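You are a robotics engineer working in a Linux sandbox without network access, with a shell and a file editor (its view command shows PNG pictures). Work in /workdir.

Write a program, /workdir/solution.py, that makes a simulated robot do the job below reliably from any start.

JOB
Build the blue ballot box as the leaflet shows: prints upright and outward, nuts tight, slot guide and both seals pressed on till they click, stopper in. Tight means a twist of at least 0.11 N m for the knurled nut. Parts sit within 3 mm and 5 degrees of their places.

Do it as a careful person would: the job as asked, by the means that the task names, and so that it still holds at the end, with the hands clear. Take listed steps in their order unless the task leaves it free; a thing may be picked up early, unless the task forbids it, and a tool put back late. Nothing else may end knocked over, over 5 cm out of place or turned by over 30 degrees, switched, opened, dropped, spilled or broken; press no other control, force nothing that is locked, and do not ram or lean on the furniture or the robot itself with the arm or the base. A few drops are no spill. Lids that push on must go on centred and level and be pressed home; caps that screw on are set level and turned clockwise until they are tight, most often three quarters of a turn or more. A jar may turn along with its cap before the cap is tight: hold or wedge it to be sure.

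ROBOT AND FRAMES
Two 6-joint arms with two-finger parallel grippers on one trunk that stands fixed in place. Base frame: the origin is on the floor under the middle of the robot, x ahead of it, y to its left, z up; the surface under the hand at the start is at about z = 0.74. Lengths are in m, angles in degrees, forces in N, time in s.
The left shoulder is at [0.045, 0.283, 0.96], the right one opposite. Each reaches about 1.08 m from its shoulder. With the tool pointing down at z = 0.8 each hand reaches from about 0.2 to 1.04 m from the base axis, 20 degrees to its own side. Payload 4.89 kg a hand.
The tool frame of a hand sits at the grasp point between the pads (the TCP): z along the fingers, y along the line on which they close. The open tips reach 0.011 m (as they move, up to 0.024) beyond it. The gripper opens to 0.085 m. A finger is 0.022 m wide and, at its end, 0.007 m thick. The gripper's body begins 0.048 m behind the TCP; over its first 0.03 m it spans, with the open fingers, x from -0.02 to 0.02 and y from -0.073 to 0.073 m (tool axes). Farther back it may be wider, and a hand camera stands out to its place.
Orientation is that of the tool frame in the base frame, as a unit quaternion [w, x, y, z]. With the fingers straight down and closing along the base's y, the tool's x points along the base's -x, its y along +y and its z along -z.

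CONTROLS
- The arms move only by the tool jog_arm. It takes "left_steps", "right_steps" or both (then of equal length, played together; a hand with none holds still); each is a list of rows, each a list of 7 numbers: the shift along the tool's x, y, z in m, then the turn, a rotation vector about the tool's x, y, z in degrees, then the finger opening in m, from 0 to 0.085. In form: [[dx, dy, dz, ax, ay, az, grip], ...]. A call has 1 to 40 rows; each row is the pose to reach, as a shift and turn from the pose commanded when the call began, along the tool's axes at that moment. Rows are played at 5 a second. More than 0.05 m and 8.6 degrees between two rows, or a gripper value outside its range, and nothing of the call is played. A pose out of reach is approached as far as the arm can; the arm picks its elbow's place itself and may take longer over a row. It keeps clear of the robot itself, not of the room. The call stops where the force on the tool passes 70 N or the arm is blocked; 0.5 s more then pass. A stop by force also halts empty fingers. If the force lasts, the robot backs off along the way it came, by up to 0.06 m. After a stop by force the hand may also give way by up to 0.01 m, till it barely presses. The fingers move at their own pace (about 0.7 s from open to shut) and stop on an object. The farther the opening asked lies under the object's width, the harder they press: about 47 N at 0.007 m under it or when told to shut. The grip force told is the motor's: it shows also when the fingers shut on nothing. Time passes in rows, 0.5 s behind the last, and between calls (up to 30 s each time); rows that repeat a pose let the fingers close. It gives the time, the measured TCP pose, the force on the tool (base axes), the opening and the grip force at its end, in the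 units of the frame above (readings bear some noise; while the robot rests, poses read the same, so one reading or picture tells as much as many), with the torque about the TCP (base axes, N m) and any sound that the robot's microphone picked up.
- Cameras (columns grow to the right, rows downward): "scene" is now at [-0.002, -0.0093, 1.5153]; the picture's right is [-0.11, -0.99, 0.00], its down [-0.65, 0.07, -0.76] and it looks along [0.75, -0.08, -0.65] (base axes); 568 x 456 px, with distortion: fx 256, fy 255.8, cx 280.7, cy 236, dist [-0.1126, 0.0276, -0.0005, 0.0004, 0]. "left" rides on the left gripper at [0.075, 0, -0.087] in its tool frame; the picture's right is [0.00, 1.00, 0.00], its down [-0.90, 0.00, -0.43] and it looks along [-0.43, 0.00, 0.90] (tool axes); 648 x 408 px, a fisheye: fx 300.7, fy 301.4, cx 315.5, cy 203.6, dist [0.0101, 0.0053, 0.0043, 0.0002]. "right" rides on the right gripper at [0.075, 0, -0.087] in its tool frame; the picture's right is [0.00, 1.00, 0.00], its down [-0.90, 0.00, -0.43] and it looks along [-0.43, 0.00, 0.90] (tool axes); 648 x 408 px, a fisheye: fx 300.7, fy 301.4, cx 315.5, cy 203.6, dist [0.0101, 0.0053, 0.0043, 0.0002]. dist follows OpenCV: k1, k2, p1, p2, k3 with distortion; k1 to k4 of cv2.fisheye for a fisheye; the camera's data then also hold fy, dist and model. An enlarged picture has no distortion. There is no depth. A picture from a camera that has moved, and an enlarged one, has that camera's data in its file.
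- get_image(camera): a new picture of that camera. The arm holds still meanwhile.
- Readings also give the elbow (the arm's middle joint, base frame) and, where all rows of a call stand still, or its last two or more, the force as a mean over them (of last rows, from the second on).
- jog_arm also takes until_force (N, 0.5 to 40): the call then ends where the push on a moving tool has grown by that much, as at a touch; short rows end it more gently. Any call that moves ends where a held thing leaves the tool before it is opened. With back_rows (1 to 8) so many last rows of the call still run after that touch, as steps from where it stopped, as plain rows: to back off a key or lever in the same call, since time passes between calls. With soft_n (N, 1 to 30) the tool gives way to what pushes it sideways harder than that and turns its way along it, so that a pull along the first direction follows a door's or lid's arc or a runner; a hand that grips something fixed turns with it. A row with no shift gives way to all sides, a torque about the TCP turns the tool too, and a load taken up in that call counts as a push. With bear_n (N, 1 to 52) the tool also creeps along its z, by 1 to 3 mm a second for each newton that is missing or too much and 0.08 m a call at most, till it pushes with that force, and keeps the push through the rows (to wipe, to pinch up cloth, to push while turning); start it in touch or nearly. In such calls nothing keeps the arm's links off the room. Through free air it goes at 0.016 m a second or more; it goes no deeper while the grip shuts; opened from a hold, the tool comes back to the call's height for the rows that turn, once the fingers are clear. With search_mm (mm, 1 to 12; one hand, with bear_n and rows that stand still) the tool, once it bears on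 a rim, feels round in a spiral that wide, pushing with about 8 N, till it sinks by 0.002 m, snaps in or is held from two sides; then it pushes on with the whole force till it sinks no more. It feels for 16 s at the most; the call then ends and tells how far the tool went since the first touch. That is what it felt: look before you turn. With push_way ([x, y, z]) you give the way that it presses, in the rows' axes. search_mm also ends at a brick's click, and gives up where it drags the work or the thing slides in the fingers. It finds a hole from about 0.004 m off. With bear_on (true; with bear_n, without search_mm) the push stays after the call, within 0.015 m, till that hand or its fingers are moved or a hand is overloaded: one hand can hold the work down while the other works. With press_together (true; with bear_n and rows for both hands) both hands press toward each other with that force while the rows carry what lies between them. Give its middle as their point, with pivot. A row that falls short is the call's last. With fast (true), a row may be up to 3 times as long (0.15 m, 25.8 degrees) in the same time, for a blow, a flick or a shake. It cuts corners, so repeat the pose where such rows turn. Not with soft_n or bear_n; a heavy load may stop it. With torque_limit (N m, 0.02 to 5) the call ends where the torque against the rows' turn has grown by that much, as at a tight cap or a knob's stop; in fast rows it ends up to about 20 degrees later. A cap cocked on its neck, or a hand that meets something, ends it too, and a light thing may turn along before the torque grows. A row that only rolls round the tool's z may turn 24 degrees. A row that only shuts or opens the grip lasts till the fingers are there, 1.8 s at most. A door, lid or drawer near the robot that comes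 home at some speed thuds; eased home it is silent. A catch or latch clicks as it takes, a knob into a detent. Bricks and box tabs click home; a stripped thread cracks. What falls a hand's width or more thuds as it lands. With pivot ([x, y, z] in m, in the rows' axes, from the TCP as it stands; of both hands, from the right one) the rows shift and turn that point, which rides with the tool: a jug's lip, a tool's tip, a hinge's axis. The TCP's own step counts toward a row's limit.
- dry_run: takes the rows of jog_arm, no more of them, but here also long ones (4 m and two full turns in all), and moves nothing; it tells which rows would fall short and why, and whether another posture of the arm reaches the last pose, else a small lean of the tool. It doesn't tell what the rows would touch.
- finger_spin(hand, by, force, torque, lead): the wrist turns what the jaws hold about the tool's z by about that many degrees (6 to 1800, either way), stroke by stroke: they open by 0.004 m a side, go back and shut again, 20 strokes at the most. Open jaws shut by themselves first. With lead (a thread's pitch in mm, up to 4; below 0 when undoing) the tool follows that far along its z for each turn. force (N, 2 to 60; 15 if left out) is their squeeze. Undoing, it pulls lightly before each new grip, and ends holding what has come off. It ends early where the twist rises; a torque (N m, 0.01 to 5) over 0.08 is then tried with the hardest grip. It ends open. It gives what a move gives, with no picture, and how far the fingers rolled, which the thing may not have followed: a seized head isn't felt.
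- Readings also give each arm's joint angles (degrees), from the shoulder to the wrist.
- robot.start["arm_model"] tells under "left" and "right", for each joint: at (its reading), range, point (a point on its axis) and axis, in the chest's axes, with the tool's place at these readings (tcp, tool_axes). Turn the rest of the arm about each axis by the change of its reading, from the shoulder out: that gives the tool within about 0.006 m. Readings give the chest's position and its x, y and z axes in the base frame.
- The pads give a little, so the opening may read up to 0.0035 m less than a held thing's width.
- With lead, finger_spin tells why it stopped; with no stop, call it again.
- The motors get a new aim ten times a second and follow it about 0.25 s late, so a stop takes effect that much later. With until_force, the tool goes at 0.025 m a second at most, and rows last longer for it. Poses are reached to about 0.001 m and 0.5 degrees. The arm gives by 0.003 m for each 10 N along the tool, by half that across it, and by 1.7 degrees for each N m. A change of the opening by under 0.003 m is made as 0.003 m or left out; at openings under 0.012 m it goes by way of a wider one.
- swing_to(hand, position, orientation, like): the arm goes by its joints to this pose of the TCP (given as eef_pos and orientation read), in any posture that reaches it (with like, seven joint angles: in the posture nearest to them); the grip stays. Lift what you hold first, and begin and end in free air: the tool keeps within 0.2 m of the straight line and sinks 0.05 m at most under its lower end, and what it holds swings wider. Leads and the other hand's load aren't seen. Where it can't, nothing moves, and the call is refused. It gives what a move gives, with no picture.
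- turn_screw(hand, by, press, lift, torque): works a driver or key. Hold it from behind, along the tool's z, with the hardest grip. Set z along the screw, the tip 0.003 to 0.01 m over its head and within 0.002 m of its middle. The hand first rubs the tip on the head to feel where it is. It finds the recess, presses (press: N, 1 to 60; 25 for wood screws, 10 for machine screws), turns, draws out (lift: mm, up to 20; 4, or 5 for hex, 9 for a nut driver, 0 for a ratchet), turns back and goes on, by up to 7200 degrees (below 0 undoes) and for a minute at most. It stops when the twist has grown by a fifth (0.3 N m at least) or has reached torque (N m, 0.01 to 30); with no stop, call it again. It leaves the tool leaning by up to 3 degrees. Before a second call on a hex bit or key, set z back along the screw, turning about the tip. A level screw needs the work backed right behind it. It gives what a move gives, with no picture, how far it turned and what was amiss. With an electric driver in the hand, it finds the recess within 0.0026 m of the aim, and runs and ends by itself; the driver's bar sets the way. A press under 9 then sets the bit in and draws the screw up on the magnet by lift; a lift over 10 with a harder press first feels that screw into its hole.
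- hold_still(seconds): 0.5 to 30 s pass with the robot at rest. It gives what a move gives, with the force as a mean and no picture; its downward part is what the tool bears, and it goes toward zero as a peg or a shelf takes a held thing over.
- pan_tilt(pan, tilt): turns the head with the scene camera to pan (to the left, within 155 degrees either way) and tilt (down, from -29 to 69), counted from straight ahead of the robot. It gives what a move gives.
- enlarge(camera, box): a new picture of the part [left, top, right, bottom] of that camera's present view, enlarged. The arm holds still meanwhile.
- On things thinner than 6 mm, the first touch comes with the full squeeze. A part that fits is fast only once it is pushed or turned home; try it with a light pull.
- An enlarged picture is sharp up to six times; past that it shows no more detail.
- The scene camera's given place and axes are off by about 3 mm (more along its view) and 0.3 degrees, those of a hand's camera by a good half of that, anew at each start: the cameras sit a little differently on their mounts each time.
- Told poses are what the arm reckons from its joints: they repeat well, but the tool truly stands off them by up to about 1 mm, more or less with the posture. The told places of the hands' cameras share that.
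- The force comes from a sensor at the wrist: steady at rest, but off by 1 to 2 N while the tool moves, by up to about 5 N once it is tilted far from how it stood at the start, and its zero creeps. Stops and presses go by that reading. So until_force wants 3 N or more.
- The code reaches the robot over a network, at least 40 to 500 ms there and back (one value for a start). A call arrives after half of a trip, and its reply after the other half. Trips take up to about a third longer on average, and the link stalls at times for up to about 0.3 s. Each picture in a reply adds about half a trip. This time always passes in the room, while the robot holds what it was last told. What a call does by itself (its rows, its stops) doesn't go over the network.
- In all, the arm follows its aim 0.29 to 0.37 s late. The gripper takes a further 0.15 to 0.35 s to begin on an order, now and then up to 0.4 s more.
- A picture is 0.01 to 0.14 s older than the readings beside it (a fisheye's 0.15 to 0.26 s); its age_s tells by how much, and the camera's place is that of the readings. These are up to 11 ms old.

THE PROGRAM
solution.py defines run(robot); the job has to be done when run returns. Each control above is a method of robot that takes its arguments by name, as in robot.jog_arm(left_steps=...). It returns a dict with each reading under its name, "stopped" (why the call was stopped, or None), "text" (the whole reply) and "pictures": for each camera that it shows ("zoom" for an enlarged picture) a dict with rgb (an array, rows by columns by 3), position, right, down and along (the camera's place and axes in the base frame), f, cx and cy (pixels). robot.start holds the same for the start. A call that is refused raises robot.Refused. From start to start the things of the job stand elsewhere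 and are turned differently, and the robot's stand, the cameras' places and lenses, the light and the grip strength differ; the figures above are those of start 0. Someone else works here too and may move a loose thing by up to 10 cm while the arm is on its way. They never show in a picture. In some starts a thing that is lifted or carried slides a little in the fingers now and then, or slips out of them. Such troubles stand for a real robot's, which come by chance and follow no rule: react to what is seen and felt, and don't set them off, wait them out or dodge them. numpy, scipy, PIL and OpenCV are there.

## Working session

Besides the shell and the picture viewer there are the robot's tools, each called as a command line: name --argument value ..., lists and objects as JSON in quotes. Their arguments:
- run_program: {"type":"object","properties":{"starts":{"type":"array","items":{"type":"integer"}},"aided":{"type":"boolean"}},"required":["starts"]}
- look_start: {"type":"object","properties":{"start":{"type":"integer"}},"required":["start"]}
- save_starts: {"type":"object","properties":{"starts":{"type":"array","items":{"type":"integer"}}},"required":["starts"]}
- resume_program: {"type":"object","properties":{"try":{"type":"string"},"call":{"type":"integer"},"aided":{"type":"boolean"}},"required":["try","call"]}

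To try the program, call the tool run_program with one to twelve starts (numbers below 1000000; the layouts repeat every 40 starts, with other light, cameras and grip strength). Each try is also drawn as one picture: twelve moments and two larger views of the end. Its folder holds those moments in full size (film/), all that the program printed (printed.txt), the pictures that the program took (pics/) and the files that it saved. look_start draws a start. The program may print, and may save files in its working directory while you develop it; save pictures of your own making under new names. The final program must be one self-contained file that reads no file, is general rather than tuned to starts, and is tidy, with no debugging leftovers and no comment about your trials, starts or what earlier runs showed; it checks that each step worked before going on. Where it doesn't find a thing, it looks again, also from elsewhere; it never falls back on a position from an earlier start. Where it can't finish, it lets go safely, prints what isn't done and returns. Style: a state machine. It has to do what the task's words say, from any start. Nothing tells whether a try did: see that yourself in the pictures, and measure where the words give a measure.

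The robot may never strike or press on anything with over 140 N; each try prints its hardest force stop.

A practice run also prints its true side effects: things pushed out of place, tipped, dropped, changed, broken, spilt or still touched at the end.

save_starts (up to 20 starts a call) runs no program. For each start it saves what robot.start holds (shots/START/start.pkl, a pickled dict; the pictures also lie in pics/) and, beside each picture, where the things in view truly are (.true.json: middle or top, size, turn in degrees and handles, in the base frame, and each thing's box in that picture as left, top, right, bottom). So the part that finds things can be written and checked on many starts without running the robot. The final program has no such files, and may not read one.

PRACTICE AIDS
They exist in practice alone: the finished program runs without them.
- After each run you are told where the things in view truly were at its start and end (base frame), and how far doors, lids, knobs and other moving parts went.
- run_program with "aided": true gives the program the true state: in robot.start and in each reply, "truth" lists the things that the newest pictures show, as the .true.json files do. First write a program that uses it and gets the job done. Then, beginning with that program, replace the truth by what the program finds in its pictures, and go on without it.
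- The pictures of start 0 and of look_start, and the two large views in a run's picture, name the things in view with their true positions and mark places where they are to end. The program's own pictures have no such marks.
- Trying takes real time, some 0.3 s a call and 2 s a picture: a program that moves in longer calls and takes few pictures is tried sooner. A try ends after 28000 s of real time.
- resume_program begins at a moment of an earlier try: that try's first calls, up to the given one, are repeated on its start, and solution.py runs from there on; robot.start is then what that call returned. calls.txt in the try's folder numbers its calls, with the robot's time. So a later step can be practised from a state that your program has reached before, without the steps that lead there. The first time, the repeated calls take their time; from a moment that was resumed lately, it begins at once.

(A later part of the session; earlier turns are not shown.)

```bash
cd /workdir/dev; cat p3_vision.py p4_find.py
```

```text
# ---------------------------------------------------------------- pictures

def camera_of(picture):
    T = at(*picture["position"])
    axes = np.stack([picture[k] for k in ("right", "down", "along")], 1)
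    T[:3, :3] = Rotation.from_matrix(axes).as_matrix()
    return T


class View:
    """An enlarged picture, with the camera's pose and what may hide things in it."""

    def __init__(self, picture, camera):
        self.rgb = picture["rgb"].astype(np.float32)
        self.smooth = cv2.GaussianBlur(self.rgb, (0, 0), 0.8)
        self.f = picture["f"]
        self.centre = np.array([picture["cx"], picture["cy"]])
        self.size = np.array(self.rgb.shape[1::-1])
        self.camera = camera
        self.screens = []
        self.fields = {}
        grain = (self.rgb - self.smooth)[::3, ::3]
        self.faint = max(0.9, 0.6 * float(np.median(norm(grain))))

    @property
    def eye(self):
        return self.camera[:3, 3]

    def project(self, points):
        local = (points - self.eye) @ self.camera[:3, :3]
        return local[..., :2] / np.maximum(local[..., 2:], 1e-3) * self.f + self.centre

    def inside(self, uv, border=0):
        return ((uv >= border) & (uv <= self.size - 1 - border)).all(-1)

    def on_level(self, uv, z):
        """Where the sight lines through these pixels meet the height z."""
        flat = (np.asarray(uv, float) - self.centre) / self.f
        rays = np.concatenate([flat, np.ones_like(flat[..., :1])], -1) @ self.camera[:3, :3].T
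        return self.eye + rays * (z - self.eye[2]) / rays[..., 2:]

    def pixel(self, point):
        """The size of a pixel at that point."""
        return float((point - self.eye) @ self.camera[:3, 2]) / self.f

    def hidden(self, points, screens, grow):
        out = np.zeros(len(points), bool)
        for shape, pose in screens:
            back = inv(pose)
            local, eye = apply(back, points), apply(back, self.eye)
            for solid in shape.solids:
                out |= solid.hides(local, eye, grow)
        return out

    def edge_field(self, blur):
        """Strength and direction of the edges, as a doubled angle, spread over blur pixels."""
        if 0 not in self.fields:
            gx = cv2.Sobel(self.smooth, cv2.CV_32F, 1, 0) / 8
            gy = cv2.Sobel(self.smooth, cv2.CV_32F, 0, 1) / 8
            xx, yy, xy = (gx * gx).sum(2), (gy * gy).sum(2), (gx * gy).sum(2)
            self.fields[0] = np.dstack([xx - yy, 2 * xy]) / (xx + yy + (3 * self.faint) ** 2)[..., None]
        blur = max(1, round(blur))
        if blur not in self.fields:
            self.fields[blur] = cv2.GaussianBlur(self.fields[0], (0, 0), blur)
        return self.fields[blur]


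def sample(image, uv):
    """The image's values at pixel places given as rows by columns by 2."""
    uv = uv.astype(np.float32)
    return cv2.remap(image, uv[..., 0], uv[..., 1], cv2.INTER_LINEAR)


def outline(view, shape, pose, screens, spacing=5.0):
    """Points and directions along the shape's visible edges, in its own frame."""
    eye = apply(inv(pose), view.eye)
    pieces = [s.edges(eye) for s in shape.solids] + [(line[:-1], line[1:]) for line in shape.lines]
    a, b = (np.vstack(p) for p in zip(*pieces))
    length = norm(view.project(apply(pose, a)) - view.project(apply(pose, b))).clip(0, 3000)
    ends = np.cumsum(length)
    marks = np.arange(spacing / 2, ends[-1], spacing)
    k = np.searchsorted(ends, marks)
    points = b[k] - (b - a)[k] * ((ends[k] - marks) / length[k])[:, None]
    ways = unit(b - a)[k]
    keep = view.inside(view.project(apply(pose, points)), 4)
    points, ways = points[keep], ways[keep]
    placed = apply(pose, points)
    keep = ~view.hidden(placed, [(shape, pose)], -0.05 * MM)
    keep &= ~view.hidden(placed, view.screens + list(screens), 0.7 * MM)
    return points[keep], ways[keep]


def across(view, pose, points, ways):
    """Pixel places of edge points, and the directions across the edges there."""
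    uv = view.project(apply(pose, points))
    along = unit(view.project(apply(pose, points + ways * 1e-4)) - uv)
    return uv, along[:, ::-1] * [1, -1]


def edge_offsets(view, uv, normals, reach):
    """How far along each normal the likeliest edge lies; nan where there is none."""
    steps = np.arange(-np.ceil(reach) - 2, np.ceil(reach) + 2.1, 0.5)
    line = uv[:, None] + normals[:, None] * steps[:, None]
    side = (normals[:, ::-1] * [1, -1])[:, None]
    profile = sum(sample(view.smooth, line + side * k) for k in (-2, -1, 0, 1, 2)) / 5
    slope = norm(profile[:, 4:] - profile[:, :-4]) / 2
    slope[~view.inside(line[:, 2:-2], 3)] = 0
    before, here, after = slope[:, :-2], slope[:, 1:-1], slope[:, 2:]
    steps = steps[3:-3]
    peak = (here >= before) & (here > after) & (here > view.faint) & (before * after > 0)
    merit = peak * np.sqrt(here) * np.exp(-(steps / reach) ** 2)
    rows, k = np.arange(len(uv)), merit.argmax(1)
    bend = (before - 2 * here + after)[rows, k]
    fine = 0.25 * (before - after)[rows, k] / np.minimum(bend, -1e-6)
    return np.where(peak[rows, k], steps[k] + fine, np.nan)


def refine(views, shape, pose, spread, screens=(), reach=6.0, prior=None):
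    """Fits the shape's pose to the edges; also gives the share of its edges that were seen.

    spread tells how far the pose may be from the prior, along and about the shape's axes.
    """
    prior = pose if prior is None else prior
    spread = np.asarray(spread, float)
    probes = np.array([nudge(s) for s in np.diag([1e-5] * 3 + [5e-3] * 3)])
    share, expected = 0.0, sum(len(outline(view, shape, prior, screens)[0]) for view in views)
    for span in (reach, reach, 0.7 * reach, 0.5 * reach, 2.5, 2.0, 2.0):
        span = max(span, 2.0)
        found, total = [], 0
        for view in views:
            points, ways = outline(view, shape, pose, screens)
            if len(points):
                uv, normals = across(view, pose, points, ways)
                offset = edge_offsets(view, uv, normals, span)
                ok = np.isfinite(offset)
                found.append((view, points[ok], normals[ok], uv[ok] + normals[ok] * offset[ok, None]))
                total += len(points)
        if sum(len(f[1]) for f in found) < 8:
            return pose, 0.0

        def misses(T):
            return np.concatenate([((v.project(apply(T, p)) - goal) * n).sum(1) for v, p, n, goal in found])

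        for _ in range(3):
            miss = misses(pose)
            slope = np.stack([(misses(pose @ P) - miss) for P in probes], 1) / ([1e-5] * 3 + [5e-3] * 3)
            weight = 1 / (1 + (miss / (0.3 * span)) ** 2) ** 2 * min(1.0, 150 / len(miss))
            off = inv(prior) @ pose
            drift = np.concatenate([off[:3, 3], rotvec_of(off)]) / spread
            J = slope * spread
            step = np.linalg.solve(J.T @ (J * weight[:, None]) + np.eye(6), -J.T @ (weight * miss) - drift)
            pose = pose @ nudge(step * spread)
        share = float((np.abs(misses(pose)) < 1.0).sum()) / max(total, 0.8 * expected, 30)
    return pose, share


def rank(view, shape, poses, screens, blur):
    """Scores poses that lie near each other by how well the edges follow the shape."""
    middle = poses[len(poses) // 2]
    points, ways = outline(view, shape, middle, screens)
    if not len(points):
        return np.zeros(len(poses))
    pick = np.linspace(0, len(points) - 1, min(len(points), 250)).astype(int)
    points, ways = points[pick], ways[pick]
    turn, shift = poses[:, :3, :3].transpose(0, 2, 1), poses[:, None, :3, 3]
    uv = view.project(points @ turn + shift)
    u, v = np.moveaxis(unit(view.project((points + ways * 1e-4) @ turn + shift) - uv), -1, 0)
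    field = sample(view.edge_field(blur), uv)
    return (field[..., 0] * (v * v - u * u) - field[..., 1] * 2 * u * v).mean(1)


def likeliest(view, shape, pose, spread, screens, tries):
    """The best places on a grid within twice the spread of that pose, and its pitch in pixels."""
    points = outline(view, shape, pose, screens)[0]
    if not len(points):
        return [], 0.0
    uv = view.project(apply(pose, points))
    travel = np.array([np.percentile(norm(view.project(apply(pose @ nudge(2 * s), points)) - uv), 80)
                       for s in np.diag(spread)])
    pitch = 2.5
    while np.prod(2 * np.round(travel / pitch) + 1) > 5000:
        pitch *= 1.1
    counts = np.round(travel / pitch).astype(int)
    cells = np.array(list(itertools.product(*[range(-n, n + 1) for n in counts])))
    steps = cells * 2 * spread / np.maximum(counts, 1)
    poses = np.tile(np.eye(4), (len(steps), 1, 1))
    poses[:, :3, :3] = Rotation.from_rotvec(steps[:, 3:], degrees=True).as_matrix()
    poses[:, :3, 3] = steps[:, :3]
    poses = pose @ poses
    score = rank(view, shape, poses, screens, pitch / 2)
    best = []
    while len(best) < tries and np.isfinite(score.max()):
        best.append(poses[score.argmax()])
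        score[np.abs(cells - cells[score.argmax()]).max(1) < 2] = -np.inf
    return best, pitch


def locate(views, shape, pose, spread, screens=(), tries=4):
    """Searches for the shape within twice the spread of that pose, and fits it."""
    spread = np.asarray(spread, float)
    best = pose, 0.0
    for free in (np.ones(6), [1, 1, 0, 0, 0, 0], [1, 0, 1, 0, 0, 0]):
        starts, pitch = likeliest(views[0], shape, best[0], spread * free, screens, tries)
        fits = [refine(views, shape, T, spread, screens, 1.2 * pitch, pose) for T in starts]
        best, tries = max([best] + fits, key=lambda fit: fit[1]), 1
    return best


# ---------------------------------------------------------------- finding things

MAP_CORNER, MAP_SIZE = np.array([0.54, -0.85]), (580, 1250)
TINTS = {"blue": ((-2.0, 0.45), (-0.1, 3.0)), "yellow": ((-0.15, -4.0), (0.35, -0.52)),
         "red": ((0.42, -0.35), (3.0, 0.6)), "wood": ((0.1, -0.52), (0.42, -0.12)),
         "teal": ((-0.8, 0.0), (-0.13, 0.42)), "table": ((-0.08, -0.08), (0.08, 0.08))}
RESTING = np.array([2 * MM, 2 * MM, 0.4 * MM, 0.15, 0.15, 1.5])
RACK_SLOTS = [at(0, y * MM, 8 * MM) for y in (-54, -18, 18, 54)]
RACK_PANELS = ["window", "window", "printed", "printed"]
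SHAPES = {"base": BASE, "post": POST, "window": WINDOW, "printed": PRINTED, "top": TOP, "nut": NUT, "seal": SEAL,
          "guide": GUIDE, "stopper": STOPPER, "holder": HOLDER, "rack": RACK, "stand": STAND}


def from_above(view, image, height):
    """The image as a map of the level that high over the table, at 1 mm a pixel."""
    middle = view.on_level(view.centre, TABLE + height)
    square = middle + 0.05 * np.array([(i, j, 0) for i, j in SIGNS])
    cells = (square[:, :2] - MAP_CORNER) / MM
    warp = cv2.getPerspectiveTransform(np.float32(view.project(square)), np.float32(cells))
    return cv2.warpPerspective(np.float32(image), warp, MAP_SIZE)


def tinted(view, name):
    """Where the picture has that tint against the table's, and where it is bright enough to tell."""
    logs = np.log(view.smooth + 2)
    ratios, light = logs[..., ::2] - logs[..., 1:2], view.smooth.max(2)
    plain = (norm(ratios - [0.11, -0.18]) < 0.15) & (light > 60)
    if not plain.any():
        return plain, plain
    ratios -= np.median(ratios[plain], 0)
    clear = light > (0.42 if name == "red" else 0.3) * np.median(light[plain])
    return clear & (ratios > TINTS[name][0]).all(2) & (ratios < TINTS[name][1]).all(2), clear


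def table_edge(views):
    """How far ahead the table begins."""
    votes = sum(from_above(view, np.dstack([tinted(view, "table")[0], view.rgb[..., 0] >= 0]), 0.0) for view in views)
    plain, seen = votes.sum(0).T
    return MAP_CORNER[0] + np.argmax(plain > 0.5 * seen + 1) * MM


def patches(views, name, height, lengths, widths):
    """Table poses, x along their length, of the patches that have that tint and size (mm)."""
    votes = sum(from_above(view, np.dstack(tinted(view, name)), height) for view in views)
    mask = cv2.morphologyEx(np.uint8(votes[..., 0] > 0.4 * votes[..., 1] + 0.05), cv2.MORPH_OPEN, np.ones((3, 3)))
    poses = []
    for contour in cv2.findContours(mask, cv2.RETR_EXTERNAL, cv2.CHAIN_APPROX_SIMPLE)[0]:
        middle, size, angle = cv2.minAreaRect(contour)
        if lengths[0] < max(size) < lengths[1] and widths[0] < min(size) < widths[1]:
            poses.append(at(*(MAP_CORNER + np.multiply(middle, MM)), TABLE) @ rz(angle + 90 * (size[1] > size[0])))
    return poses


def bores(views, height):
    """Places of small dark holes with a brighter ring all round, that high over the table."""
    darkness = np.zeros(MAP_SIZE[::-1], np.float32)
    ring = np.zeros((11, 11), np.uint8)
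    cv2.circle(ring, (5, 5), 5, 1)
    for view in views:
        grey = from_above(view, view.smooth.mean(2), height)
        hole = cv2.blur(grey, (3, 3))
        darkness = np.maximum(darkness, (cv2.erode(grey, ring) - hole) / (cv2.dilate(grey, ring) + 20))
    peaks = (darkness > 0.22) & (darkness == cv2.dilate(darkness, np.ones((15, 15))))
    return [at(*(MAP_CORNER + cell[::-1] * MM), TABLE) for cell in np.argwhere(peaks)]


def facing(views, shape, pose, count=2):
    """The views that show most of the shape, the best first."""
    def merit(view):
        uv = view.project(apply(pose, shape.corners))
        return view.inside(uv, 10).mean() - 0.3 * norm(uv.mean(0) - view.centre) / view.size[0]
    ranked = sorted(views, key=merit, reverse=True)[:count]
    return ranked[:1] + [view for view in ranked[1:] if merit(view) > 0.6]


def overlap(view, shape, pose, tint):
    """How well the shape's silhouette agrees with the patch of that tint round it, from 0 to 1."""
    drawn = np.zeros(view.rgb.shape[:2], np.uint8)
    for solid in shape.solids:
        cv2.fillConvexPoly(drawn, cv2.convexHull(np.int32(view.project(apply(pose, solid.points)).round())), 1)
    near = cv2.distanceTransform(1 - drawn, cv2.DIST_L2, 3) < 0.012 / view.pixel(pose[:3, 3])
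    patch = tinted(view, tint)[0] & near
    return (patch & drawn).sum() / max(1, (patch | drawn).sum())


def best_fit(views, shape, guesses, screens=(), tint=None):
    """The best of the fits from these pairs of pose and spread, with its share."""
    def merit(fit):
        return fit[1] + (3 * overlap(facing(views, shape, fit[0])[0], shape, fit[0], tint) if tint else 0)
    return max((locate(facing(views, shape, pose), shape, pose, spread, screens) for pose, spread in guesses), key=merit)


def stopper_guesses(T):
    """It may stand on the table or in its stand, or lie on either side."""
    standing = [(T @ at(z=z * MM), RESTING * [1, 1, 1.5, 6, 10, 1]) for z in (1, 7)]
    lying = [(T @ at(z=9 * MM) @ rx(s * 90) @ at(z=-14 * MM), RESTING * [1, 0.4, 5, 20, 10, 0.1]) for s in (-1, 1)]
    return standing + lying


def candidates(kind, views):
    """For each place where such a thing may be, the poses and spreads worth fitting."""
    if kind in ("base", "top"):
        return [[(T @ rz(turn), RESTING) for turn in (0, 180)[:1 + (kind == "top")]]
                for T in patches(views, "blue", 8 * MM, (190, 250), (140, 195))]
    if kind == "guide":
        return [[(T, RESTING)] for T in patches(views, "yellow", 16 * MM, (90, 130), (15, 45))]
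    if kind == "stopper":
        return [stopper_guesses(T) for T in patches(views, "red", 16 * MM, (75, 125), (8, 45))]
    if kind == "seal":
        return [[(T, RESTING)] for T in patches(views, "red", 12 * MM, (10, 30), (9, 24))]
    if kind == "stand":
        return [[(T, RESTING * [2, 2, 1, 1, 1, 2])] for T in patches(views, "wood", 10 * MM, (95, 140), (22, 58))]
    if kind == "nut":
        return [[(T, RESTING * [0.5, 0.5, 1, 1, 1, 0.01])] for T in bores(views, 14 * MM)]
    if kind == "post":
        return [[(T @ at(z=10 * MM), RESTING * [0.5, 0.5, 1, 2, 2, 15])] for T in bores(views, 120 * MM)]
    wide = RESTING * [8, 8, 1, 1, 1, 5]
    by_foot = [[(T @ rz(turn) @ at(y=y * MM), wide) for turn in range(0, 360, 90) for y in (0, 40)]
               for T in patches(views, "wood", 8 * MM, (135, 215), (60, 215))]
    by_windows = [[(T @ rz(turn) @ at(y=36 * MM), wide) for turn in (0, 180)]
                  for view in views for T in patches([view], "teal", 70 * MM, (90, 170), (25, 140))]
    return by_foot + by_windows


FULL_RACK = Shape(RACK.solids + [SHAPES[kind].moved(slot).solids[0] for slot, kind in zip(RACK_SLOTS, RACK_PANELS)])


def find(kind, views, screens, edge):
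    """The poses of all such things in the views, each with the share of its edges seen, the best first."""
    shape = FULL_RACK if kind == "rack" else SHAPES[kind]
    places = [guesses for guesses in candidates(kind, views) if guesses[0][0][0, 3] > edge + 6 * MM]
    tint = "red" if kind == "stopper" else None
    fits = sorted((best_fit(views, shape, guesses, screens, tint) for guesses in places), key=lambda fit: -fit[1])
    return [fit for k, fit in enumerate(fits) if all(apart(fit[0], other[0]) > 12 * MM for other in fits[:k])]
```

```bash
cd /workdir/dev; cat p5_arm.py p6_bench.py
```

```text
# ---------------------------------------------------------------- the arms

UPPER_ARM, FOREARM, WRIST_LINK, WRIST_SIDE, HAND_LONG = 0.425, 0.392, 0.1, 0.134, 0.242
WIDE, BERTH = 0.085, 0.035
WRIST = Shape([block(38, 38, (-290, -190))])


class Trouble(Exception):
    """A step didn't work out; missed is the thing that wasn't where it should be, if any."""

    def __init__(self, text, missed=None):
        super().__init__(text)
        self.missed = missed


def rod_box(a, b, radius):
    along = unit(b - a)
    flat = unit(np.cross(UP, along))
    return np.concatenate([(a + b) / 2, [norm(b - a) / 2 + radius, radius, radius], along, flat, np.cross(along, flat)])


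class Arm:
    """One arm with its gripper and camera."""

    def __init__(self, robot, name):
        self.robot, self.name = robot, name
        start = robot.start
        self.side = 1 if name == "left" else -1
        self.shoulder = np.add(start["chest position"], start["arm_model"][name]["point"][0])
        self.lens = start["pictures"][name]
        self.load, self.hold = None, None
        self.heard = []
        self.read(start)
        self.aim = self.pose
        self.mount = inv(self.pose) @ camera_of(self.lens)
        self.mount_error, self.trust = np.eye(4), 0.0
        self.grip = WIDE

    def read(self, reply):
        w, x, y, z = reply[self.name + "_orientation"]
        self.pose = at(*reply[self.name + "_eef_pos"])
        self.pose[:3, :3] = Rotation.from_quat([x, y, z, w]).as_matrix()
        self.gap = reply[self.name + "_finger_gap"]
        self.force = np.array(reply.get(self.name + "_mean force", reply[self.name + "_contact_force"]))
        self.heard += [line for line in reply.get("text", "").splitlines() if line.startswith("heard")]
        if self.load:
            self.load.pose = self.pose @ self.hold
        return reply

    def wrist(self, position, z):
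        """The wrist's centre, the way of the link that leads to it, and the arm plane's normal."""
        centre = position - HAND_LONG * z
        x, y = (centre - self.shoulder)[:2]
        heading = np.arctan2(y, x) + self.side * np.arcsin(min(1.0, WRIST_SIDE / np.hypot(x, y)))
        normal = np.array([-np.sin(heading), np.cos(heading), 0.0])
        return centre, unit(np.cross(z, normal)), normal

    def twist(self, T):
        """The angle of the last joint at that pose."""
        link = self.wrist(T[:3, 3], T[:3, 2])[1]
        return np.degrees(np.arctan2(-link @ T[:3, 1], -link @ T[:3, 0]))

    def tool(self, position, z, twist):
        link = self.wrist(position, z)[1]
        T = at(*position)
        T[:3, :3] = np.stack([-link, np.cross(link, z), z], 1)
        return T @ rz(-twist)

    def slack(self, T):
        """How much farther the arm could stretch at that pose."""
        centre, link, normal = self.wrist(T[:3, 3], T[:3, 2])
        return UPPER_ARM + FOREARM - norm(np.cross(centre - WRIST_LINK * link - self.shoulder, normal))

    def links(self, T):
        """Boxes round the upper arm, the forearm and the wrist at that pose."""
        centre, link, normal = self.wrist(T[:3, 3], T[:3, 2])
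        knee = centre - WRIST_LINK * link
        inward = -self.side * WRIST_SIDE * normal
        end = knee - inward
        span = min(norm(end - self.shoulder), UPPER_ARM + FOREARM)
        way = unit(end - self.shoulder)
        along = (UPPER_ARM ** 2 - FOREARM ** 2 + span ** 2) / (2 * span)
        elbow = self.shoulder + along * way + np.sqrt(max(0.0, UPPER_ARM ** 2 - along ** 2)) * np.cross(way, normal)
        return np.array([rod_box(self.shoulder + inward, elbow + inward, 0.055), rod_box(elbow, end, 0.045),
                         rod_box(end, knee, 0.05), rod_box(knee, centre, 0.05)])

    def body(self, T, gap):
        """Boxes round the arm's end, the hand and what it holds at that pose."""
        load = [self.load.shape.boxes(T @ self.hold)] if self.load else []
        return np.vstack([self.links(T), hand_shape(gap).boxes(T)] + load)

    def strain(self, poses, gap, obstacles):
        """How awkward these poses are for the hand; infinite where it can't take them."""
        slack = min(self.slack(T) for T in poses)
        twist = max(abs(self.twist(T)) for T in poses) if slack > 4 * MM else np.inf
        if twist > 172:
            return np.inf
        hand = [hand_shape(gap).boxes(T) for T in poses]
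        fingers = np.vstack([boxes[:4] for boxes in hand])
        rest = np.vstack([boxes[4:] for boxes in hand] + [self.links(T) for T in poses])
        cost = twist / 400 + max(0, 1 - slack / 0.025)
        for boxes, least, ample in ((fingers, MM, 8 * MM), (rest, 5 * MM, 14 * MM)):
            room = clearance(boxes, obstacles)
            if min(room, (boxes[:, 2] - extents(boxes)[:, 2]).min() - TABLE) < least:
                return np.inf
            cost += 2 * max(0, 1 - room / ample)
        return cost

    def space(self, T, berth=BERTH):
        """Boxes that the other arm has to keep out of while this one is at that pose."""
        wrist = np.vstack([self.links(T), WRIST.boxes(T)])
        wrist[:, 3:6] += berth
        return np.vstack([wrist, self.body(T, self.gap)])

    def within_reach(self, T):
        """The pose, drawn toward the shoulder as far as the reach asks."""
        while self.slack(T) < 3 * MM:
            T = at(*unit((self.shoulder - T[:3, 3]) * [1, 1, 0]) * 4 * MM) @ T
        return T

    def line(self, a, b, step=0.04):
        """Poses from a to b along a straight line, with the last joint turning within its range."""
        ta, tb = self.twist(a), self.twist(b)
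        for count in itertools.count(int(max(apart(a, b) / step, angle_between(a, b) / 8)) + 1):
            poses = [self.tool(a[:3, 3] + s * (b - a)[:3, 3], unit(a[:3, 2] + s * (b - a)[:3, 2]), ta + s * (tb - ta))
                     for s in np.arange(1, count + 1) / count]
            if count > 80 or max(map(angle_between, [a] + poses, poses)) < 8:
                return poses

    def play(self, poses, **options):
        """Moves through these poses; gives the last reply."""
        for first in range(0, len(poses), 20):
            batch = poses[first:first + 20]
            steps = [inv(self.aim) @ T for T in batch]
            rows = [[*map(float, T[:3, 3]), *map(float, rotvec_of(T)), float(self.grip)] for T in steps]
            reply = self.read(self.robot.jog_arm(**{self.name + "_steps": rows}, **options))
            if "hand out of reach" in reply["text"]:
                self.aim = self.pose
                raise Trouble(f"the {self.name} hand can't get there")
            self.aim = self.pose if reply["stopped"] else batch[-1]
            if reply["stopped"]:
                break
        return reply

    def route(self, goal, obstacles):
        """The stops of the lowest free way to the goal: straight, or up, over and down; None if there is none."""
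        gap = self.gap if self.load else max(self.gap, self.grip)

        def room(T):
            return clearance(self.body(T, gap), obstacles)

        def free(a, b, margin):
            return all(room(self.within_reach(T)) > margin for T in self.line(a, b, 0.025))

        start = self.aim
        if free(start, goal, 12 * MM):
            return [goal]
        for height in np.arange(min(start[2, 3], goal[2, 3]), 1.2, 0.02):
            a, b = (self.within_reach(at(z=max(0.0, height - T[2, 3])) @ T) for T in (start, goal))
            if (min(room(a), room(b)) > 20 * MM and free(a, b, 20 * MM)
                    and all(free(T, up, min(room(T), 8 * MM) - 4 * MM) for T, up in ((start, a), (goal, b)))):
                return [a, b, goal]
        return None

    def travel(self, stops):
        path, last = [], self.aim
        for stop in stops:
            if apart(last, stop) > MM or angle_between(last, stop) > 0.5:
                path += [self.within_reach(T) for T in self.line(last, stop)] + [stop]
            last = stop
        self.arrive(path + [last])

    def shift(self, goal, step=0.02):
        """A short straight move in free air."""
        self.arrive(self.line(self.aim, goal, step) + [goal] * 2)

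    def arrive(self, path):
        stopped = self.play(path)["stopped"]
        if not stopped and apart(self.pose, self.aim) > 2.5 * MM:
            self.aim = self.pose
            stopped = self.play(self.line(self.aim, path[-1]) + path[-1:])["stopped"]
        self.check_load()
        if stopped or apart(self.pose, path[-1]) > 6 * MM:
            raise Trouble(f"the {self.name} hand was held up on its way")

    def fingers(self, grip):
        self.grip = grip
        self.play([self.aim] * 2)

    def grips(self, width):
        """Whether the fingers have stopped on something of about that width."""
        return max(0.5 * width, width - 4 * MM) < self.gap < width + 3 * MM

    def clicked(self):
        """Whether a catch was heard to take, and not to let go since."""
        sounds = [word for line in self.heard for word in line.replace(",", " ").split() if word in ("snap", "click", "pop")]
        return bool(sounds) and sounds[-1] != "pop"

    def check_load(self):
        if self.load and not self.grips(self.load.width):
            lost, self.load = self.load, None
            raise Trouble(f"the {lost.kind} has left the fingers", lost)

    def sink(self, depths, force):
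        """Goes straight down by these depths till it meets that force; tells if it did."""
        met = self.play([at(z=-depth) @ self.aim for depth in depths], until_force=force)["stopped"]
        self.check_load()
        return bool(met)

    def roll(self, angle, sinking=0.0, **options):
        """Turns the hand about its own axis; tells if it was stopped."""
        steps = np.linspace(0, 1, int(abs(angle) / 23) + 2)
        return bool(self.play([self.aim @ at(z=sinking * s) @ rz(angle * s) for s in steps], **options)["stopped"])

    def view(self, points, margin=12):
        """An enlarged picture of the region where these points lie."""
        local = apply(inv(self.pose @ self.mount), points)
        angle = np.arctan2(norm(local[:, :2]), local[:, 2])
        uv = unit(local[:, :2]) * angle[:, None] * self.lens["f"] + [self.lens["cx"], self.lens["cy"]]
        size = np.array(self.lens["rgb"].shape[1::-1])
        low, high = np.clip(uv.min(0) - margin, 0, size), np.clip(uv.max(0) + margin, 0, size)
        half = np.clip((high - low).max() / 2, 54, size.min() / 2)
        middle = np.clip((low + high) / 2, half, size - half)
        box = [int(v) for v in (*(middle - half), *(middle + half))]
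        picture = self.robot.enlarge(camera=self.name, box=box)["pictures"]["zoom"]
        view = View(picture, self.pose @ self.mount_error @ inv(self.pose) @ camera_of(picture))
        view.screens = [(hand_shape(self.gap), self.pose)]
        return view

    def sighting(self, point, distance, yaw, tilt):
        """The pose from which the camera has that point just above its fingers."""
        T = pointing(yaw, tilt)
        return at(*(point - apply(T @ self.mount @ rx(9), [0, 0, distance]))) @ T

    def calibrate(self):
        """Finds how the camera truly sits from where the open fingers show."""
        pads = Shape([], [apply(inv(self.mount), line) for line in pad_outlines(self.gap)])
        camera = self.pose @ self.mount
        view = self.view(apply(camera, pads.points))
        view.screens = []
        seen, share = locate([view], pads, camera, [2 * MM, 2 * MM, 3.5 * MM, 0.15, 0.15, 0.15], tries=8)
        if share > self.trust:
            self.mount_error, self.trust = self.mount @ inv(seen) @ self.pose @ self.mount_error, share


# ---------------------------------------------------------------- the things on the table

COUNTS = {"base": 1, "top": 1, "rack": 1, "post": 4, "guide": 1, "stopper": 1, "stand": 1, "seal": 2, "nut": 4}
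PANELS = ("window", "printed")
ROUND = ("nut", "seal")
WORK_DEPTH = 0.47
BACKDROP = Shape([block((0, 300), (0, 1800), (50, 300))])
CLUTTER = Shape([block(250, (0, 500), (0, 68))])


class Thing:
    def __init__(self, kind, pose, carrier=None):
        self.kind, self.shape, self.pose, self.carrier = kind, SHAPES[kind], pose, carrier
        self.home, self.fitted = pose, False
        self.width = 0.0

    def boxes(self):
        return self.shape.boxes(self.pose)

    def spread(self, scale=1.0):
        """How far a fit may take it from where it is thought to be."""
        if self.kind in ROUND:
            return RESTING * [scale, scale, 1, 1, 1, 0.01]
        if self.kind in PANELS:
            return RESTING * [0.5 * scale, 0.5 * scale, 1, 2, 1, 0.5 * scale]
        if lean_of(self.pose) > 45:
            return np.array([2 * MM * scale, 0.5 * MM, 2 * MM * scale, 2, 1.5 * scale, 0.2])
        return RESTING * ([scale, scale, 3, 6, 12, scale] if self.kind == "stopper" else [scale, scale, 1, 1, 1, scale])


class Bench:
    """What is known of the table and the things on it."""

    def __init__(self):
        self.things = []
        self.edge = MAP_CORNER[0]
        self.last_seen = {}
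        self.behind, self.beside = np.zeros((2, 0, 15))

    def all(self, kind):
        return [thing for thing in self.things if thing.kind == kind]

    def one(self, kind):
        return self.all(kind)[0]

    def loose(self, kind):
        return [thing for thing in self.all(kind) if not thing.fitted]

    def add(self, kind, pose, carrier=None):
        self.things.append(Thing(kind, pose, carrier))
        return self.things[-1]

    def forget(self, thing):
        self.things.remove(thing)
        self.last_seen[thing.kind] = thing.pose[:2, 3]

    def with_riders(self, thing):
        """The thing and all that it carries."""
        return [thing] + [each for rider in self.things if rider.carrier is thing for each in self.with_riders(rider)]

    def move(self, thing, pose):
        """Sets a thing's pose; what it carries and what it is fitted to go along."""
        change = pose @ inv(thing.pose)
        while thing.fitted:
            thing = thing.carrier
        for each in self.with_riders(thing):
            each.pose = change @ each.pose

    def boxes(self, *without):
        return np.vstack([self.behind, self.beside] + [thing.boxes() for thing in self.things if thing not in without])

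    def fence(self):
        """Marks off what stands behind the work, where the top plate may lie farthest back, and to the left of it."""
        back = self.edge + WORK_DEPTH
        for top in self.loose("top"):
            x, y, _ = apply(top.pose, TOP.corners).max(0) + 0.04
            self.behind = np.vstack([BACKDROP.boxes(at(back, y, TABLE)), BACKDROP.boxes(at(max(back, x), -0.9, TABLE))])
        for rack in self.all("rack"):
            self.beside = CLUTTER.boxes(at(self.edge + 0.25, rack.pose[1, 3] + 0.17, TABLE))

    def screens(self, *without):
        return [(thing.shape, thing.pose) for thing in self.things if thing not in without]

    def root(self, thing):
        return self.root(thing.carrier) if thing.carrier else thing

    def find_moved(self, root, view):
        """Looks for a carrier with all that it carries within 12 cm of its place; tells if it is elsewhere."""
        family = self.with_riders(root)
        shape = Shape([solid for thing in family for solid in thing.shape.moved(inv(root.pose) @ thing.pose).solids])
        spread, screens = RESTING * [5, 5, 1, 1, 1, 8], self.screens(*family)
        shifts = [(x, y) for x in range(-120, 121, 40) for y in range(-120, 121, 40) if np.hypot(x, y) < 130]
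        pose, share = max((locate([view], shape, site(x, y) @ root.pose, spread, screens, 1) for x, y in shifts),
                          key=lambda fit: fit[1])
        moved = share > 0.45 and (apart(pose, root.pose) > 4 * MM or angle_between(pose, root.pose) > 3)
        if moved:
            self.move(root, pose)
        return moved

    def missing(self):
        return [kind for kind, count in COUNTS.items() if len(self.all(kind)) < count]

    def survey(self, views):
        """Finds in these views what isn't known yet."""
        for kind in self.missing():
            for pose, share in find(kind, views, self.screens(), self.edge):
                taken = kind != "stand" and any(apart(pose, thing.pose) < 0.018 for thing in self.things)
                if share > (0.42 if kind in ("nut", "rack") else 0.52) and not taken and kind in self.missing():
                    self.add(kind, levelled(pose, TABLE) if kind in ("base", "top", "rack") else pose)
                    self.last_seen.pop(kind, None)
        for stopper in self.loose("stopper"):
            seated = any(apart(stand.pose, stopper.pose) < 0.012 for stand in self.all("stand"))
            if lean_of(stopper.pose) < 2:
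                stopper.pose = levelled(stopper.pose, TABLE + 7 * MM * seated)
        if self.all("rack") and not self.all("window"):
            for slot, kind in zip(RACK_SLOTS, RACK_PANELS):
                pose = self.one("rack").pose @ slot
                self.add(kind, pose @ rz(180 * (pose[1, 0] > 0)), self.one("rack"))
        if len(self.loose("post")) == 4 and not self.all("holder"):
            feet = np.array([post.pose[:3, 3] for post in self.all("post")])
            way = np.linalg.svd(feet - feet.mean(0))[2][0]
            guess = at(*feet.mean(0)[:2], TABLE) @ rz(np.degrees(np.arctan2(way[1], way[0])))
            holder = self.add("holder", best_fit(views, HOLDER, [(guess, RESTING * [2, 2, 1, 1, 1, 1])], self.screens())[0])
            for post in self.all("post"):
                post.carrier = holder
        self.fence()


# ---------------------------------------------------------------- grips and seats

Grip = collections.namedtuple("Grip", "pose width cost")
STAND_OFF = 0.07
SPARE = 14 * MM
HANDOVER_INSET = 55


def pinches(width, low, high, sites, tilts=(0, 10, 20, 30, 40), cost=0.0):
    """Grips across y at these sites of a part, with the pads covering the heights low to high (mm); the first tilt is best."""
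    grips = []
    for tilt in tilts:
        slope, aside = np.radians(abs(tilt)), 0.15 * tilt
        inset = ((high - low) / 2 - (10 - abs(aside)) * np.sin(slope)) / np.cos(slope)
        tool = site(z=(high + low) / 2) @ pointing(0, tilt) @ site(-aside, 0, inset) @ at(z=-finger_tip(width * MM))
        grips += [Grip(T @ tool, width * MM, cost + abs(tilt - tilts[0]) / 30) for T in sites]
    return grips


def all_round(step, T=np.eye(4)):
    return [T @ rz(turn) for turn in range(0, 360, step)]


RIM_SITES = [T for turn, y in ((0, 78.7), (90, 103.7), (180, 78.7), (270, 103.7)) for x in (-30, 0, 30)
             for T in all_round(180, rz(turn) @ site(x, y))]
GRIPS = {
    "base": pinches(3.9, FLOOR + 1.5, RIM, RIM_SITES, (0, -10, 10)),
    "rack": pinches(20, 12, 29, [T for x in (-40, 40) for T in all_round(180, site(x, -58, 0, 90))], (0, 15, 30)),
    "post": pinches(22, 84, 110, all_round(90)),
    "window": pinches(3, 88, 109, [site(14 - 58)], (40, 50)),
    "printed": pinches(3, 88, 109, [site(14 - 83)], (40, 50, 30, 20)),
    "top": [grip for roll in (0, 12, -12, 24, -24)
            for grip in pinches(9, -15, 15, all_round(180, site(0, 14, 35) @ rx(roll)), (0, 10, 20, 30), abs(roll) / 20)],
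    "nut": pinches(19.5, 3.5, 14, all_round(15)),
    "seal": pinches(16, 3.5, 15, all_round(15)),
    "guide": pinches(28, 9, 19, all_round(180)),
    "stopper": pinches(11.6, 14.5, 28, all_round(180))
    + [grip for lean, s in itertools.product((45, 60), (-1, 1))
       for grip in pinches(33.6, 0, 0, all_round(180, site(0, s, 22) @ rx(-lean * s) @ rz(90)), (0,), lean / 20)],
}
LIFTS = {"base": 0, "rack": 0, "post": 0.045, "window": 0.035, "printed": 0.035, "top": 0.03, "nut": 0.025,
         "seal": 0.025, "guide": 0.025, "stopper": 0.03}


def taking_over(kind):
    """The right hand's grip on a panel, near enough to one end for its camera to see that edge."""
    return pinches(3, 88, 109, [site(SHAPES[kind].high[0] / MM - HANDOVER_INSET, turn=180)], (0,))[0]


def approach(T):
    """The poses that a hand passes when it comes to T along its fingers."""
    return [T @ at(z=-d) for d in (0, 0.02, 0.045, STAND_OFF)]


def lifting(kind, T):
    """The poses that a hand passes when it grips such a part at T and lifts it."""
    return approach(T) + [at(z=LIFTS[kind]) @ T]


class Seat:
    """Where a part belongs on its host, and how far above that it enters and first comes to rest (mm)."""

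    def __init__(self, kind, host, pose, symmetry, entry, rest=0.0, corner=None):
        self.kind, self.host, self.pose, self.symmetry, self.corner = kind, host, pose, symmetry, corner
        self.entry, self.rest = entry * MM, rest * MM
        self.hover = self.entry + (12 if corner is None else 22) * MM
        self.part = None
        self.done = False

    def poses(self, bench):
        return all_round(self.symmetry, bench.one(self.host).pose @ self.pose)

    def way(self, pose):
        """The part's poses from over the seat down into it."""
        return [at(z=self.hover) @ pose, at(z=self.rest) @ pose]


def box_seats():
    deck = FLOOR + POST_HIGH
    over = deck + PLATE
    rods = [(k, *CORNERS[k], ROD_TIPS[k]) for k in (0, 2, 1, 3)]
    seats = [Seat("post", "base", site(x, y, FLOOR), 90, tip - FLOOR) for k, x, y, tip in rods]
    seats += [Seat("window", "base", rz(turn) @ site(0, -90, FLOOR), 180, POST_HIGH) for turn in (90, 270)]
    seats += [Seat("printed", "base", rz(turn) @ site(0, -65, FLOOR), 360, POST_HIGH) for turn in (0, 180)]
    seats += [Seat("top", "base", site(z=deck), 180, max(ROD_TIPS) - deck)]
    seats += [Seat("nut", "base", site(x, y, over), 45, tip - over, 5, k) for k, x, y, tip in rods]
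    seats += [Seat("seal", "base", site(x, y, tip - 9.2), 45, 9.2, 1.1, k) for k, x, y, tip in rods[:2]]
    seats += [Seat("guide", "top", site(0, SLOT_Y, PLATE - 7), 180, 7, 1.2)]
    return seats + [Seat("stopper", "guide", site(z=9), 180, 10)]
```

```bash
cd /workdir/dev; cat p7_plan.py p9_job.py
```

```text
# ---------------------------------------------------------------- planning

def way_strain(arm, way, tool, width, obstacles):
    """How awkward it is to carry a part along that way and let go at its end; tool is the hand's pose on it."""
    poses = [pose @ tool for pose in way]
    return arm.strain(poses[:-1] + approach(poses[-1]), width + 8 * MM, obstacles) if way else 0.0


def best_grip(arm, thing, ways, here, there):
    """The easiest grip that takes the thing from among the boxes here along one of the ways among those there."""
    best, choice, easiest_way = np.inf, None, 0.0
    for grip in sorted(GRIPS[thing.kind], key=lambda grip: grip.cost):
        if grip.cost + easiest_way >= best:
            break
        T = thing.pose @ grip.pose
        taking = grip.cost + arm.strain(lifting(thing.kind, T), grip.width + SPARE, here)
        if taking + easiest_way < best:
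            costs = [way_strain(arm, way, grip.pose, grip.width, there) for way in ways]
            if taking + min(costs) < best:
                best, choice, easiest_way = taking + min(costs), (grip, ways[np.argmin(costs)]), 0.8 * min(costs)
    return choice


def can_take(arm, thing, obstacles):
    return any(arm.strain(lifting(thing.kind, thing.pose @ grip.pose), grip.width + SPARE, obstacles) < np.inf
               for grip in GRIPS[thing.kind])


def sliding(start, goal, step=0.01):
    """Poses along the table from start to goal."""
    shift, turn = (goal - start)[:3, 3], wrap(yaw_of(goal) - yaw_of(start))
    count = int(max(norm(shift) / step, abs(turn) * 0.002 / step)) + 1
    return [at(*shift * s) @ start @ rz(turn * s) for s in np.arange(1, count + 1) / count]


def swept(shape, start, goal):
    return np.vstack([shape.boxes(T) for T in sliding(start, goal, 0.015)])


def slides(pose, distance, turn, step):
    """Poses round this one within that distance and turn, each with its cost, the nearest first."""
    line = step * np.arange(-int(distance / step), int(distance / step) + 1)
    moves = [(np.hypot(x, y) + 0.002 * abs(a), x, y, a) for x in line for y in line for a in range(-turn, turn + 1, 5)
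             if np.hypot(x, y) <= distance]
    return ((cost, at(x, y) @ pose @ rz(a)) for cost, x, y, a in sorted(moves))


def can_slide(bench, thing, goal, fixtures):
    """Whether the thing stays on the table and keeps off the fixtures on its way to the goal."""
    margin = min(8 * MM, clearance(thing.boxes(), fixtures) - MM)
    return (apply(goal, thing.shape.corners)[:, 0].min() > bench.edge + 0.01
            and clearance(swept(thing.shape, thing.pose, goal), fixtures) > margin)


def can_build(arm, seats, pose, margin):
    """Whether the arm, pointing down, can work at every rod and side of a base that stands there."""
    if any(arm.slack(pose @ site(x, y, 200) @ DOWN) < margin for x, y in CORNERS):
        return False
    for seat in seats:
        if seat.kind in PANELS:
            tools = [seat.way(T)[0] @ taking_over(seat.kind).pose for T in all_round(seat.symmetry, pose @ seat.pose)]
            if not any(arm.slack(T) > margin and abs(arm.twist(T)) < 172 - 600 * margin for T in tools):
                return False
    return True


def small_parts(bench):
    return [thing for kind in ("nut", "seal", "guide", "stopper") for thing in bench.loose(kind)]


def base_place(bench, arm, seats):
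    """Where to build: where the base stands, or else the place in reach that is easiest to slide it to."""
    base = bench.one("base")
    hemmed_in = [thing for thing in small_parts(bench)
                 if clearance(base.boxes(), thing.boxes()) < 0.05 and not can_take(arm, thing, bench.boxes(thing))]
    if can_build(arm, seats, base.pose, 8 * MM) and not hemmed_in:
        return base.pose
    small = [thing for thing in small_parts(bench) if thing not in hemmed_in]
    fixtures = bench.boxes(base, *small)
    best, choice = np.inf, None
    for cost, pose in slides(base.pose, 0.24, 45, 0.012):
        if cost >= best:
            break
        if (can_build(arm, seats, pose, 14 * MM) and can_slide(bench, base, pose, fixtures)
                and all(clearance(BASE.boxes(pose), thing.boxes()) >= 0.05 for thing in hemmed_in)):
            path = swept(BASE, base.pose, pose)
            cost += 0.03 * sum(clearance(path, thing.boxes()) < 8 * MM for thing in small)
            if cost < best:
                best, choice = cost, pose
    if choice is None:
        raise Trouble("there is no room for the base within reach")
    return choice


def rack_place(bench, arm):
    """Where the rack has to stand for its panels to be in reach, with as small a move as will do."""
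    rack = bench.one("rack")
    family = bench.with_riders(rack)
    fixtures = bench.boxes(*family, *small_parts(bench))

    def in_reach(pose, panel, margin):
        ways = (lifting(panel.kind, pose @ inv(rack.pose) @ panel.pose @ grip.pose) for grip in GRIPS[panel.kind])
        return any(min(map(arm.slack, way)) > margin and arm.strain(way, SPARE, fixtures) < np.inf for way in ways)

    if all(in_reach(rack.pose, panel, 7 * MM) for panel in family[1:]):
        return rack.pose
    for margin in (16 * MM, 9 * MM):
        for _, pose in slides(rack.pose, 0.035, 20, 0.007):
            if all(in_reach(pose, panel, margin) for panel in family[:0:-1]) and can_slide(bench, rack, pose, fixtures):
                return pose
    raise Trouble("the panels are out of reach")


def in_the_way(bench, arm, goal):
    """A small part that lies where the base has to go, or that the finished box would shut in."""
    base = bench.one("base")
    path, box = swept(BASE, base.pose, goal), FINISHED.boxes(goal)
    for thing in small_parts(bench):
        blocks = goal is not base.pose and clearance(path, thing.boxes()) < 8 * MM
        shut_in = not can_take(arm, thing, np.vstack([bench.boxes(thing, base), box]))
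        if (blocks or shut_in) and can_take(arm, thing, bench.boxes(thing)):
            return thing
    return None


def free_places(bench, arm, thing, avoid=(), count=4):
    """Upright poses for the thing on free spots of the table, the nearest first."""
    others = bench.boxes(thing)
    turns = range(0, 360, 90 if lean_of(thing.pose) > 45 else 360)
    spots = [(x, y) for x in np.arange(bench.edge + 0.05, bench.edge + 0.4, 0.025) for y in np.arange(-0.72, 0.3, 0.025)]
    places = []
    for spot in sorted(spots, key=lambda spot: norm(spot - thing.pose[:2, 3])):
        for turn in turns if arm.slack(at(*spot, TABLE + 0.1) @ DOWN) > 0.03 else ():
            pose = at(*spot, TABLE) @ rz(yaw_of(thing.pose) + turn)
            boxes = thing.shape.boxes(pose)
            if ((boxes[:, 0] - extents(boxes)[:, 0]).min() > bench.edge + 0.02
                    and clearance(boxes, others) > 0.03 and clearance(boxes, avoid) >= 0.05):
                places.append(pose)
        if len(places) >= count * len(turns):
            break
    if not places:
        raise Trouble(f"there is no free spot for the {thing.kind}")
    return places


# ---------------------------------------------------------------- the job

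State = enum.Enum("State", "SURVEY MAKE_ROOM POSTS PANELS RACK TOP NUTS SEALS GUIDE STOPPER CHECK RECOVER GIVE_UP END")
FITTING = {State.POSTS: (["post"], State.PANELS), State.PANELS: (PANELS, State.TOP), State.TOP: (["top"], State.NUTS),
           State.NUTS: (["nut"], State.SEALS), State.SEALS: (["seal"], State.GUIDE),
           State.GUIDE: (["guide"], State.STOPPER), State.STOPPER: (["stopper"], State.CHECK)}
PATIENCE = 6


class Job:
    """The state machine: each state does one piece of work and gives the next state."""

    def __init__(self, robot):
        self.robot = robot
        self.builder = Builder(robot)
        self.bench = self.builder.bench
        self.seats = box_seats()
        self.state = self.interrupted = State.SURVEY
        self.trouble, self.setbacks = None, 0

    def run(self):
        while self.state is not State.END:
            self.state = self.step()

    def step(self):
        handlers = {State.SURVEY: self.survey, State.MAKE_ROOM: self.make_room, State.RACK: self.draw_rack,
                    State.CHECK: self.check, State.RECOVER: self.recover, State.GIVE_UP: self.give_up}
        try:
            return handlers.get(self.state, self.fit_next)()
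        except (Trouble, self.robot.Refused) as trouble:
            print(f"{self.state.name}: {trouble}")
            if self.state is not State.RECOVER:
                self.interrupted = self.state
            self.trouble, self.setbacks = trouble, self.setbacks + 1
            return State.RECOVER if self.setbacks < PATIENCE else State.GIVE_UP

    def survey(self):
        views = self.builder.scan(SPOTS)
        self.bench.edge = table_edge(views)
        self.bench.survey(views)
        for kind in ("base", "top", "rack"):
            if not self.bench.all(kind):
                self.builder.search(kind)
        return State.MAKE_ROOM

    def make_room(self):
        """Clears small parts away and slides the base to where the right hand reaches all of it."""
        arm, base = self.builder.right, self.bench.one("base")
        goal = base_place(self.bench, arm, self.seats)
        avoid = np.vstack([swept(BASE, base.pose, goal), FINISHED.boxes(goal)])
        if arm.load:
            self.builder.put_away(arm, avoid)
        elif thing := in_the_way(self.bench, arm, goal):
            self.builder.put_aside(thing, avoid)
        elif goal is not base.pose:
            self.builder.slide(arm, base, goal)
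        else:
            return State.POSTS
        return State.MAKE_ROOM

    def draw_rack(self):
        """Draws the rack a little nearer, by an empty slot, where its other panels are out of reach."""
        rack = self.bench.one("rack")
        goal = rack_place(self.bench, self.builder.left)
        if goal is not rack.pose:
            self.builder.park(self.builder.right)
            self.builder.slide(self.builder.left, rack, goal)
        return State.PANELS

    def fit_next(self):
        kinds, following = FITTING[self.state]
        seat = next((seat for seat in self.seats if seat.kind in kinds and not seat.done), None)
        if not seat:
            return following
        if not seat.part:
            self.builder.right.heard.clear()
            self.builder.fit(seat)
        if seat.kind == "nut":
            self.builder.screw_down(seat)
        elif seat.kind in ("seal", "guide"):
            self.builder.press_home(seat)
        seat.done, self.setbacks = True, 0
        return State.RACK if self.state is State.PANELS else self.state

    def check(self):
        """Takes a last look at the finished box, and takes the hands away."""
        arm = self.builder.right
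        self.builder.look_over(self.bench.one("top"))
        for seat in self.seats:
            if seat.kind in ("seal", "stopper"):
                self.builder.confirm(arm, seat.part)
        self.builder.park(arm)
        self.builder.park(self.builder.left)
        print("The ballot box is built.")
        return State.END

    def recover(self):
        """Draws the hands back, and finds again what was missed."""
        missed = getattr(self.trouble, "missed", None)
        right, left = self.builder.right, self.builder.left
        for arm in sorted((left, right), key=lambda arm: bool(arm.load)):
            self.builder.draw_back(arm)
            if arm is left and not left.load:
                self.builder.park(left)
        if right.load and right.load.kind == "top":
            self.builder.put_away(right)
        if missed in self.bench.things and missed not in (right.load, left.load):
            self.builder.find_again(missed)
        for seat in self.seats:
            if seat.part and seat.part not in self.bench.things:
                seat.part, seat.done = None, False
        return State.POSTS if self.interrupted is State.CHECK else self.interrupted

    def give_up(self):
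        """Sets down what the hands hold, takes them away and tells what is left to do."""
        for arm in (self.builder.right, self.builder.left):
            for action in (self.builder.draw_back, self.builder.put_away, self.builder.park):
                try:
                    action(arm)
                except (Trouble, self.robot.Refused) as trouble:
                    print(trouble)
        left = collections.Counter(seat.kind for seat in self.seats if not seat.done)
        print("Not done:", ", ".join(f"{count} x {kind}" for kind, count in left.items()) or "the last check")
        return State.END


def run(robot):
    Job(robot).run()
```

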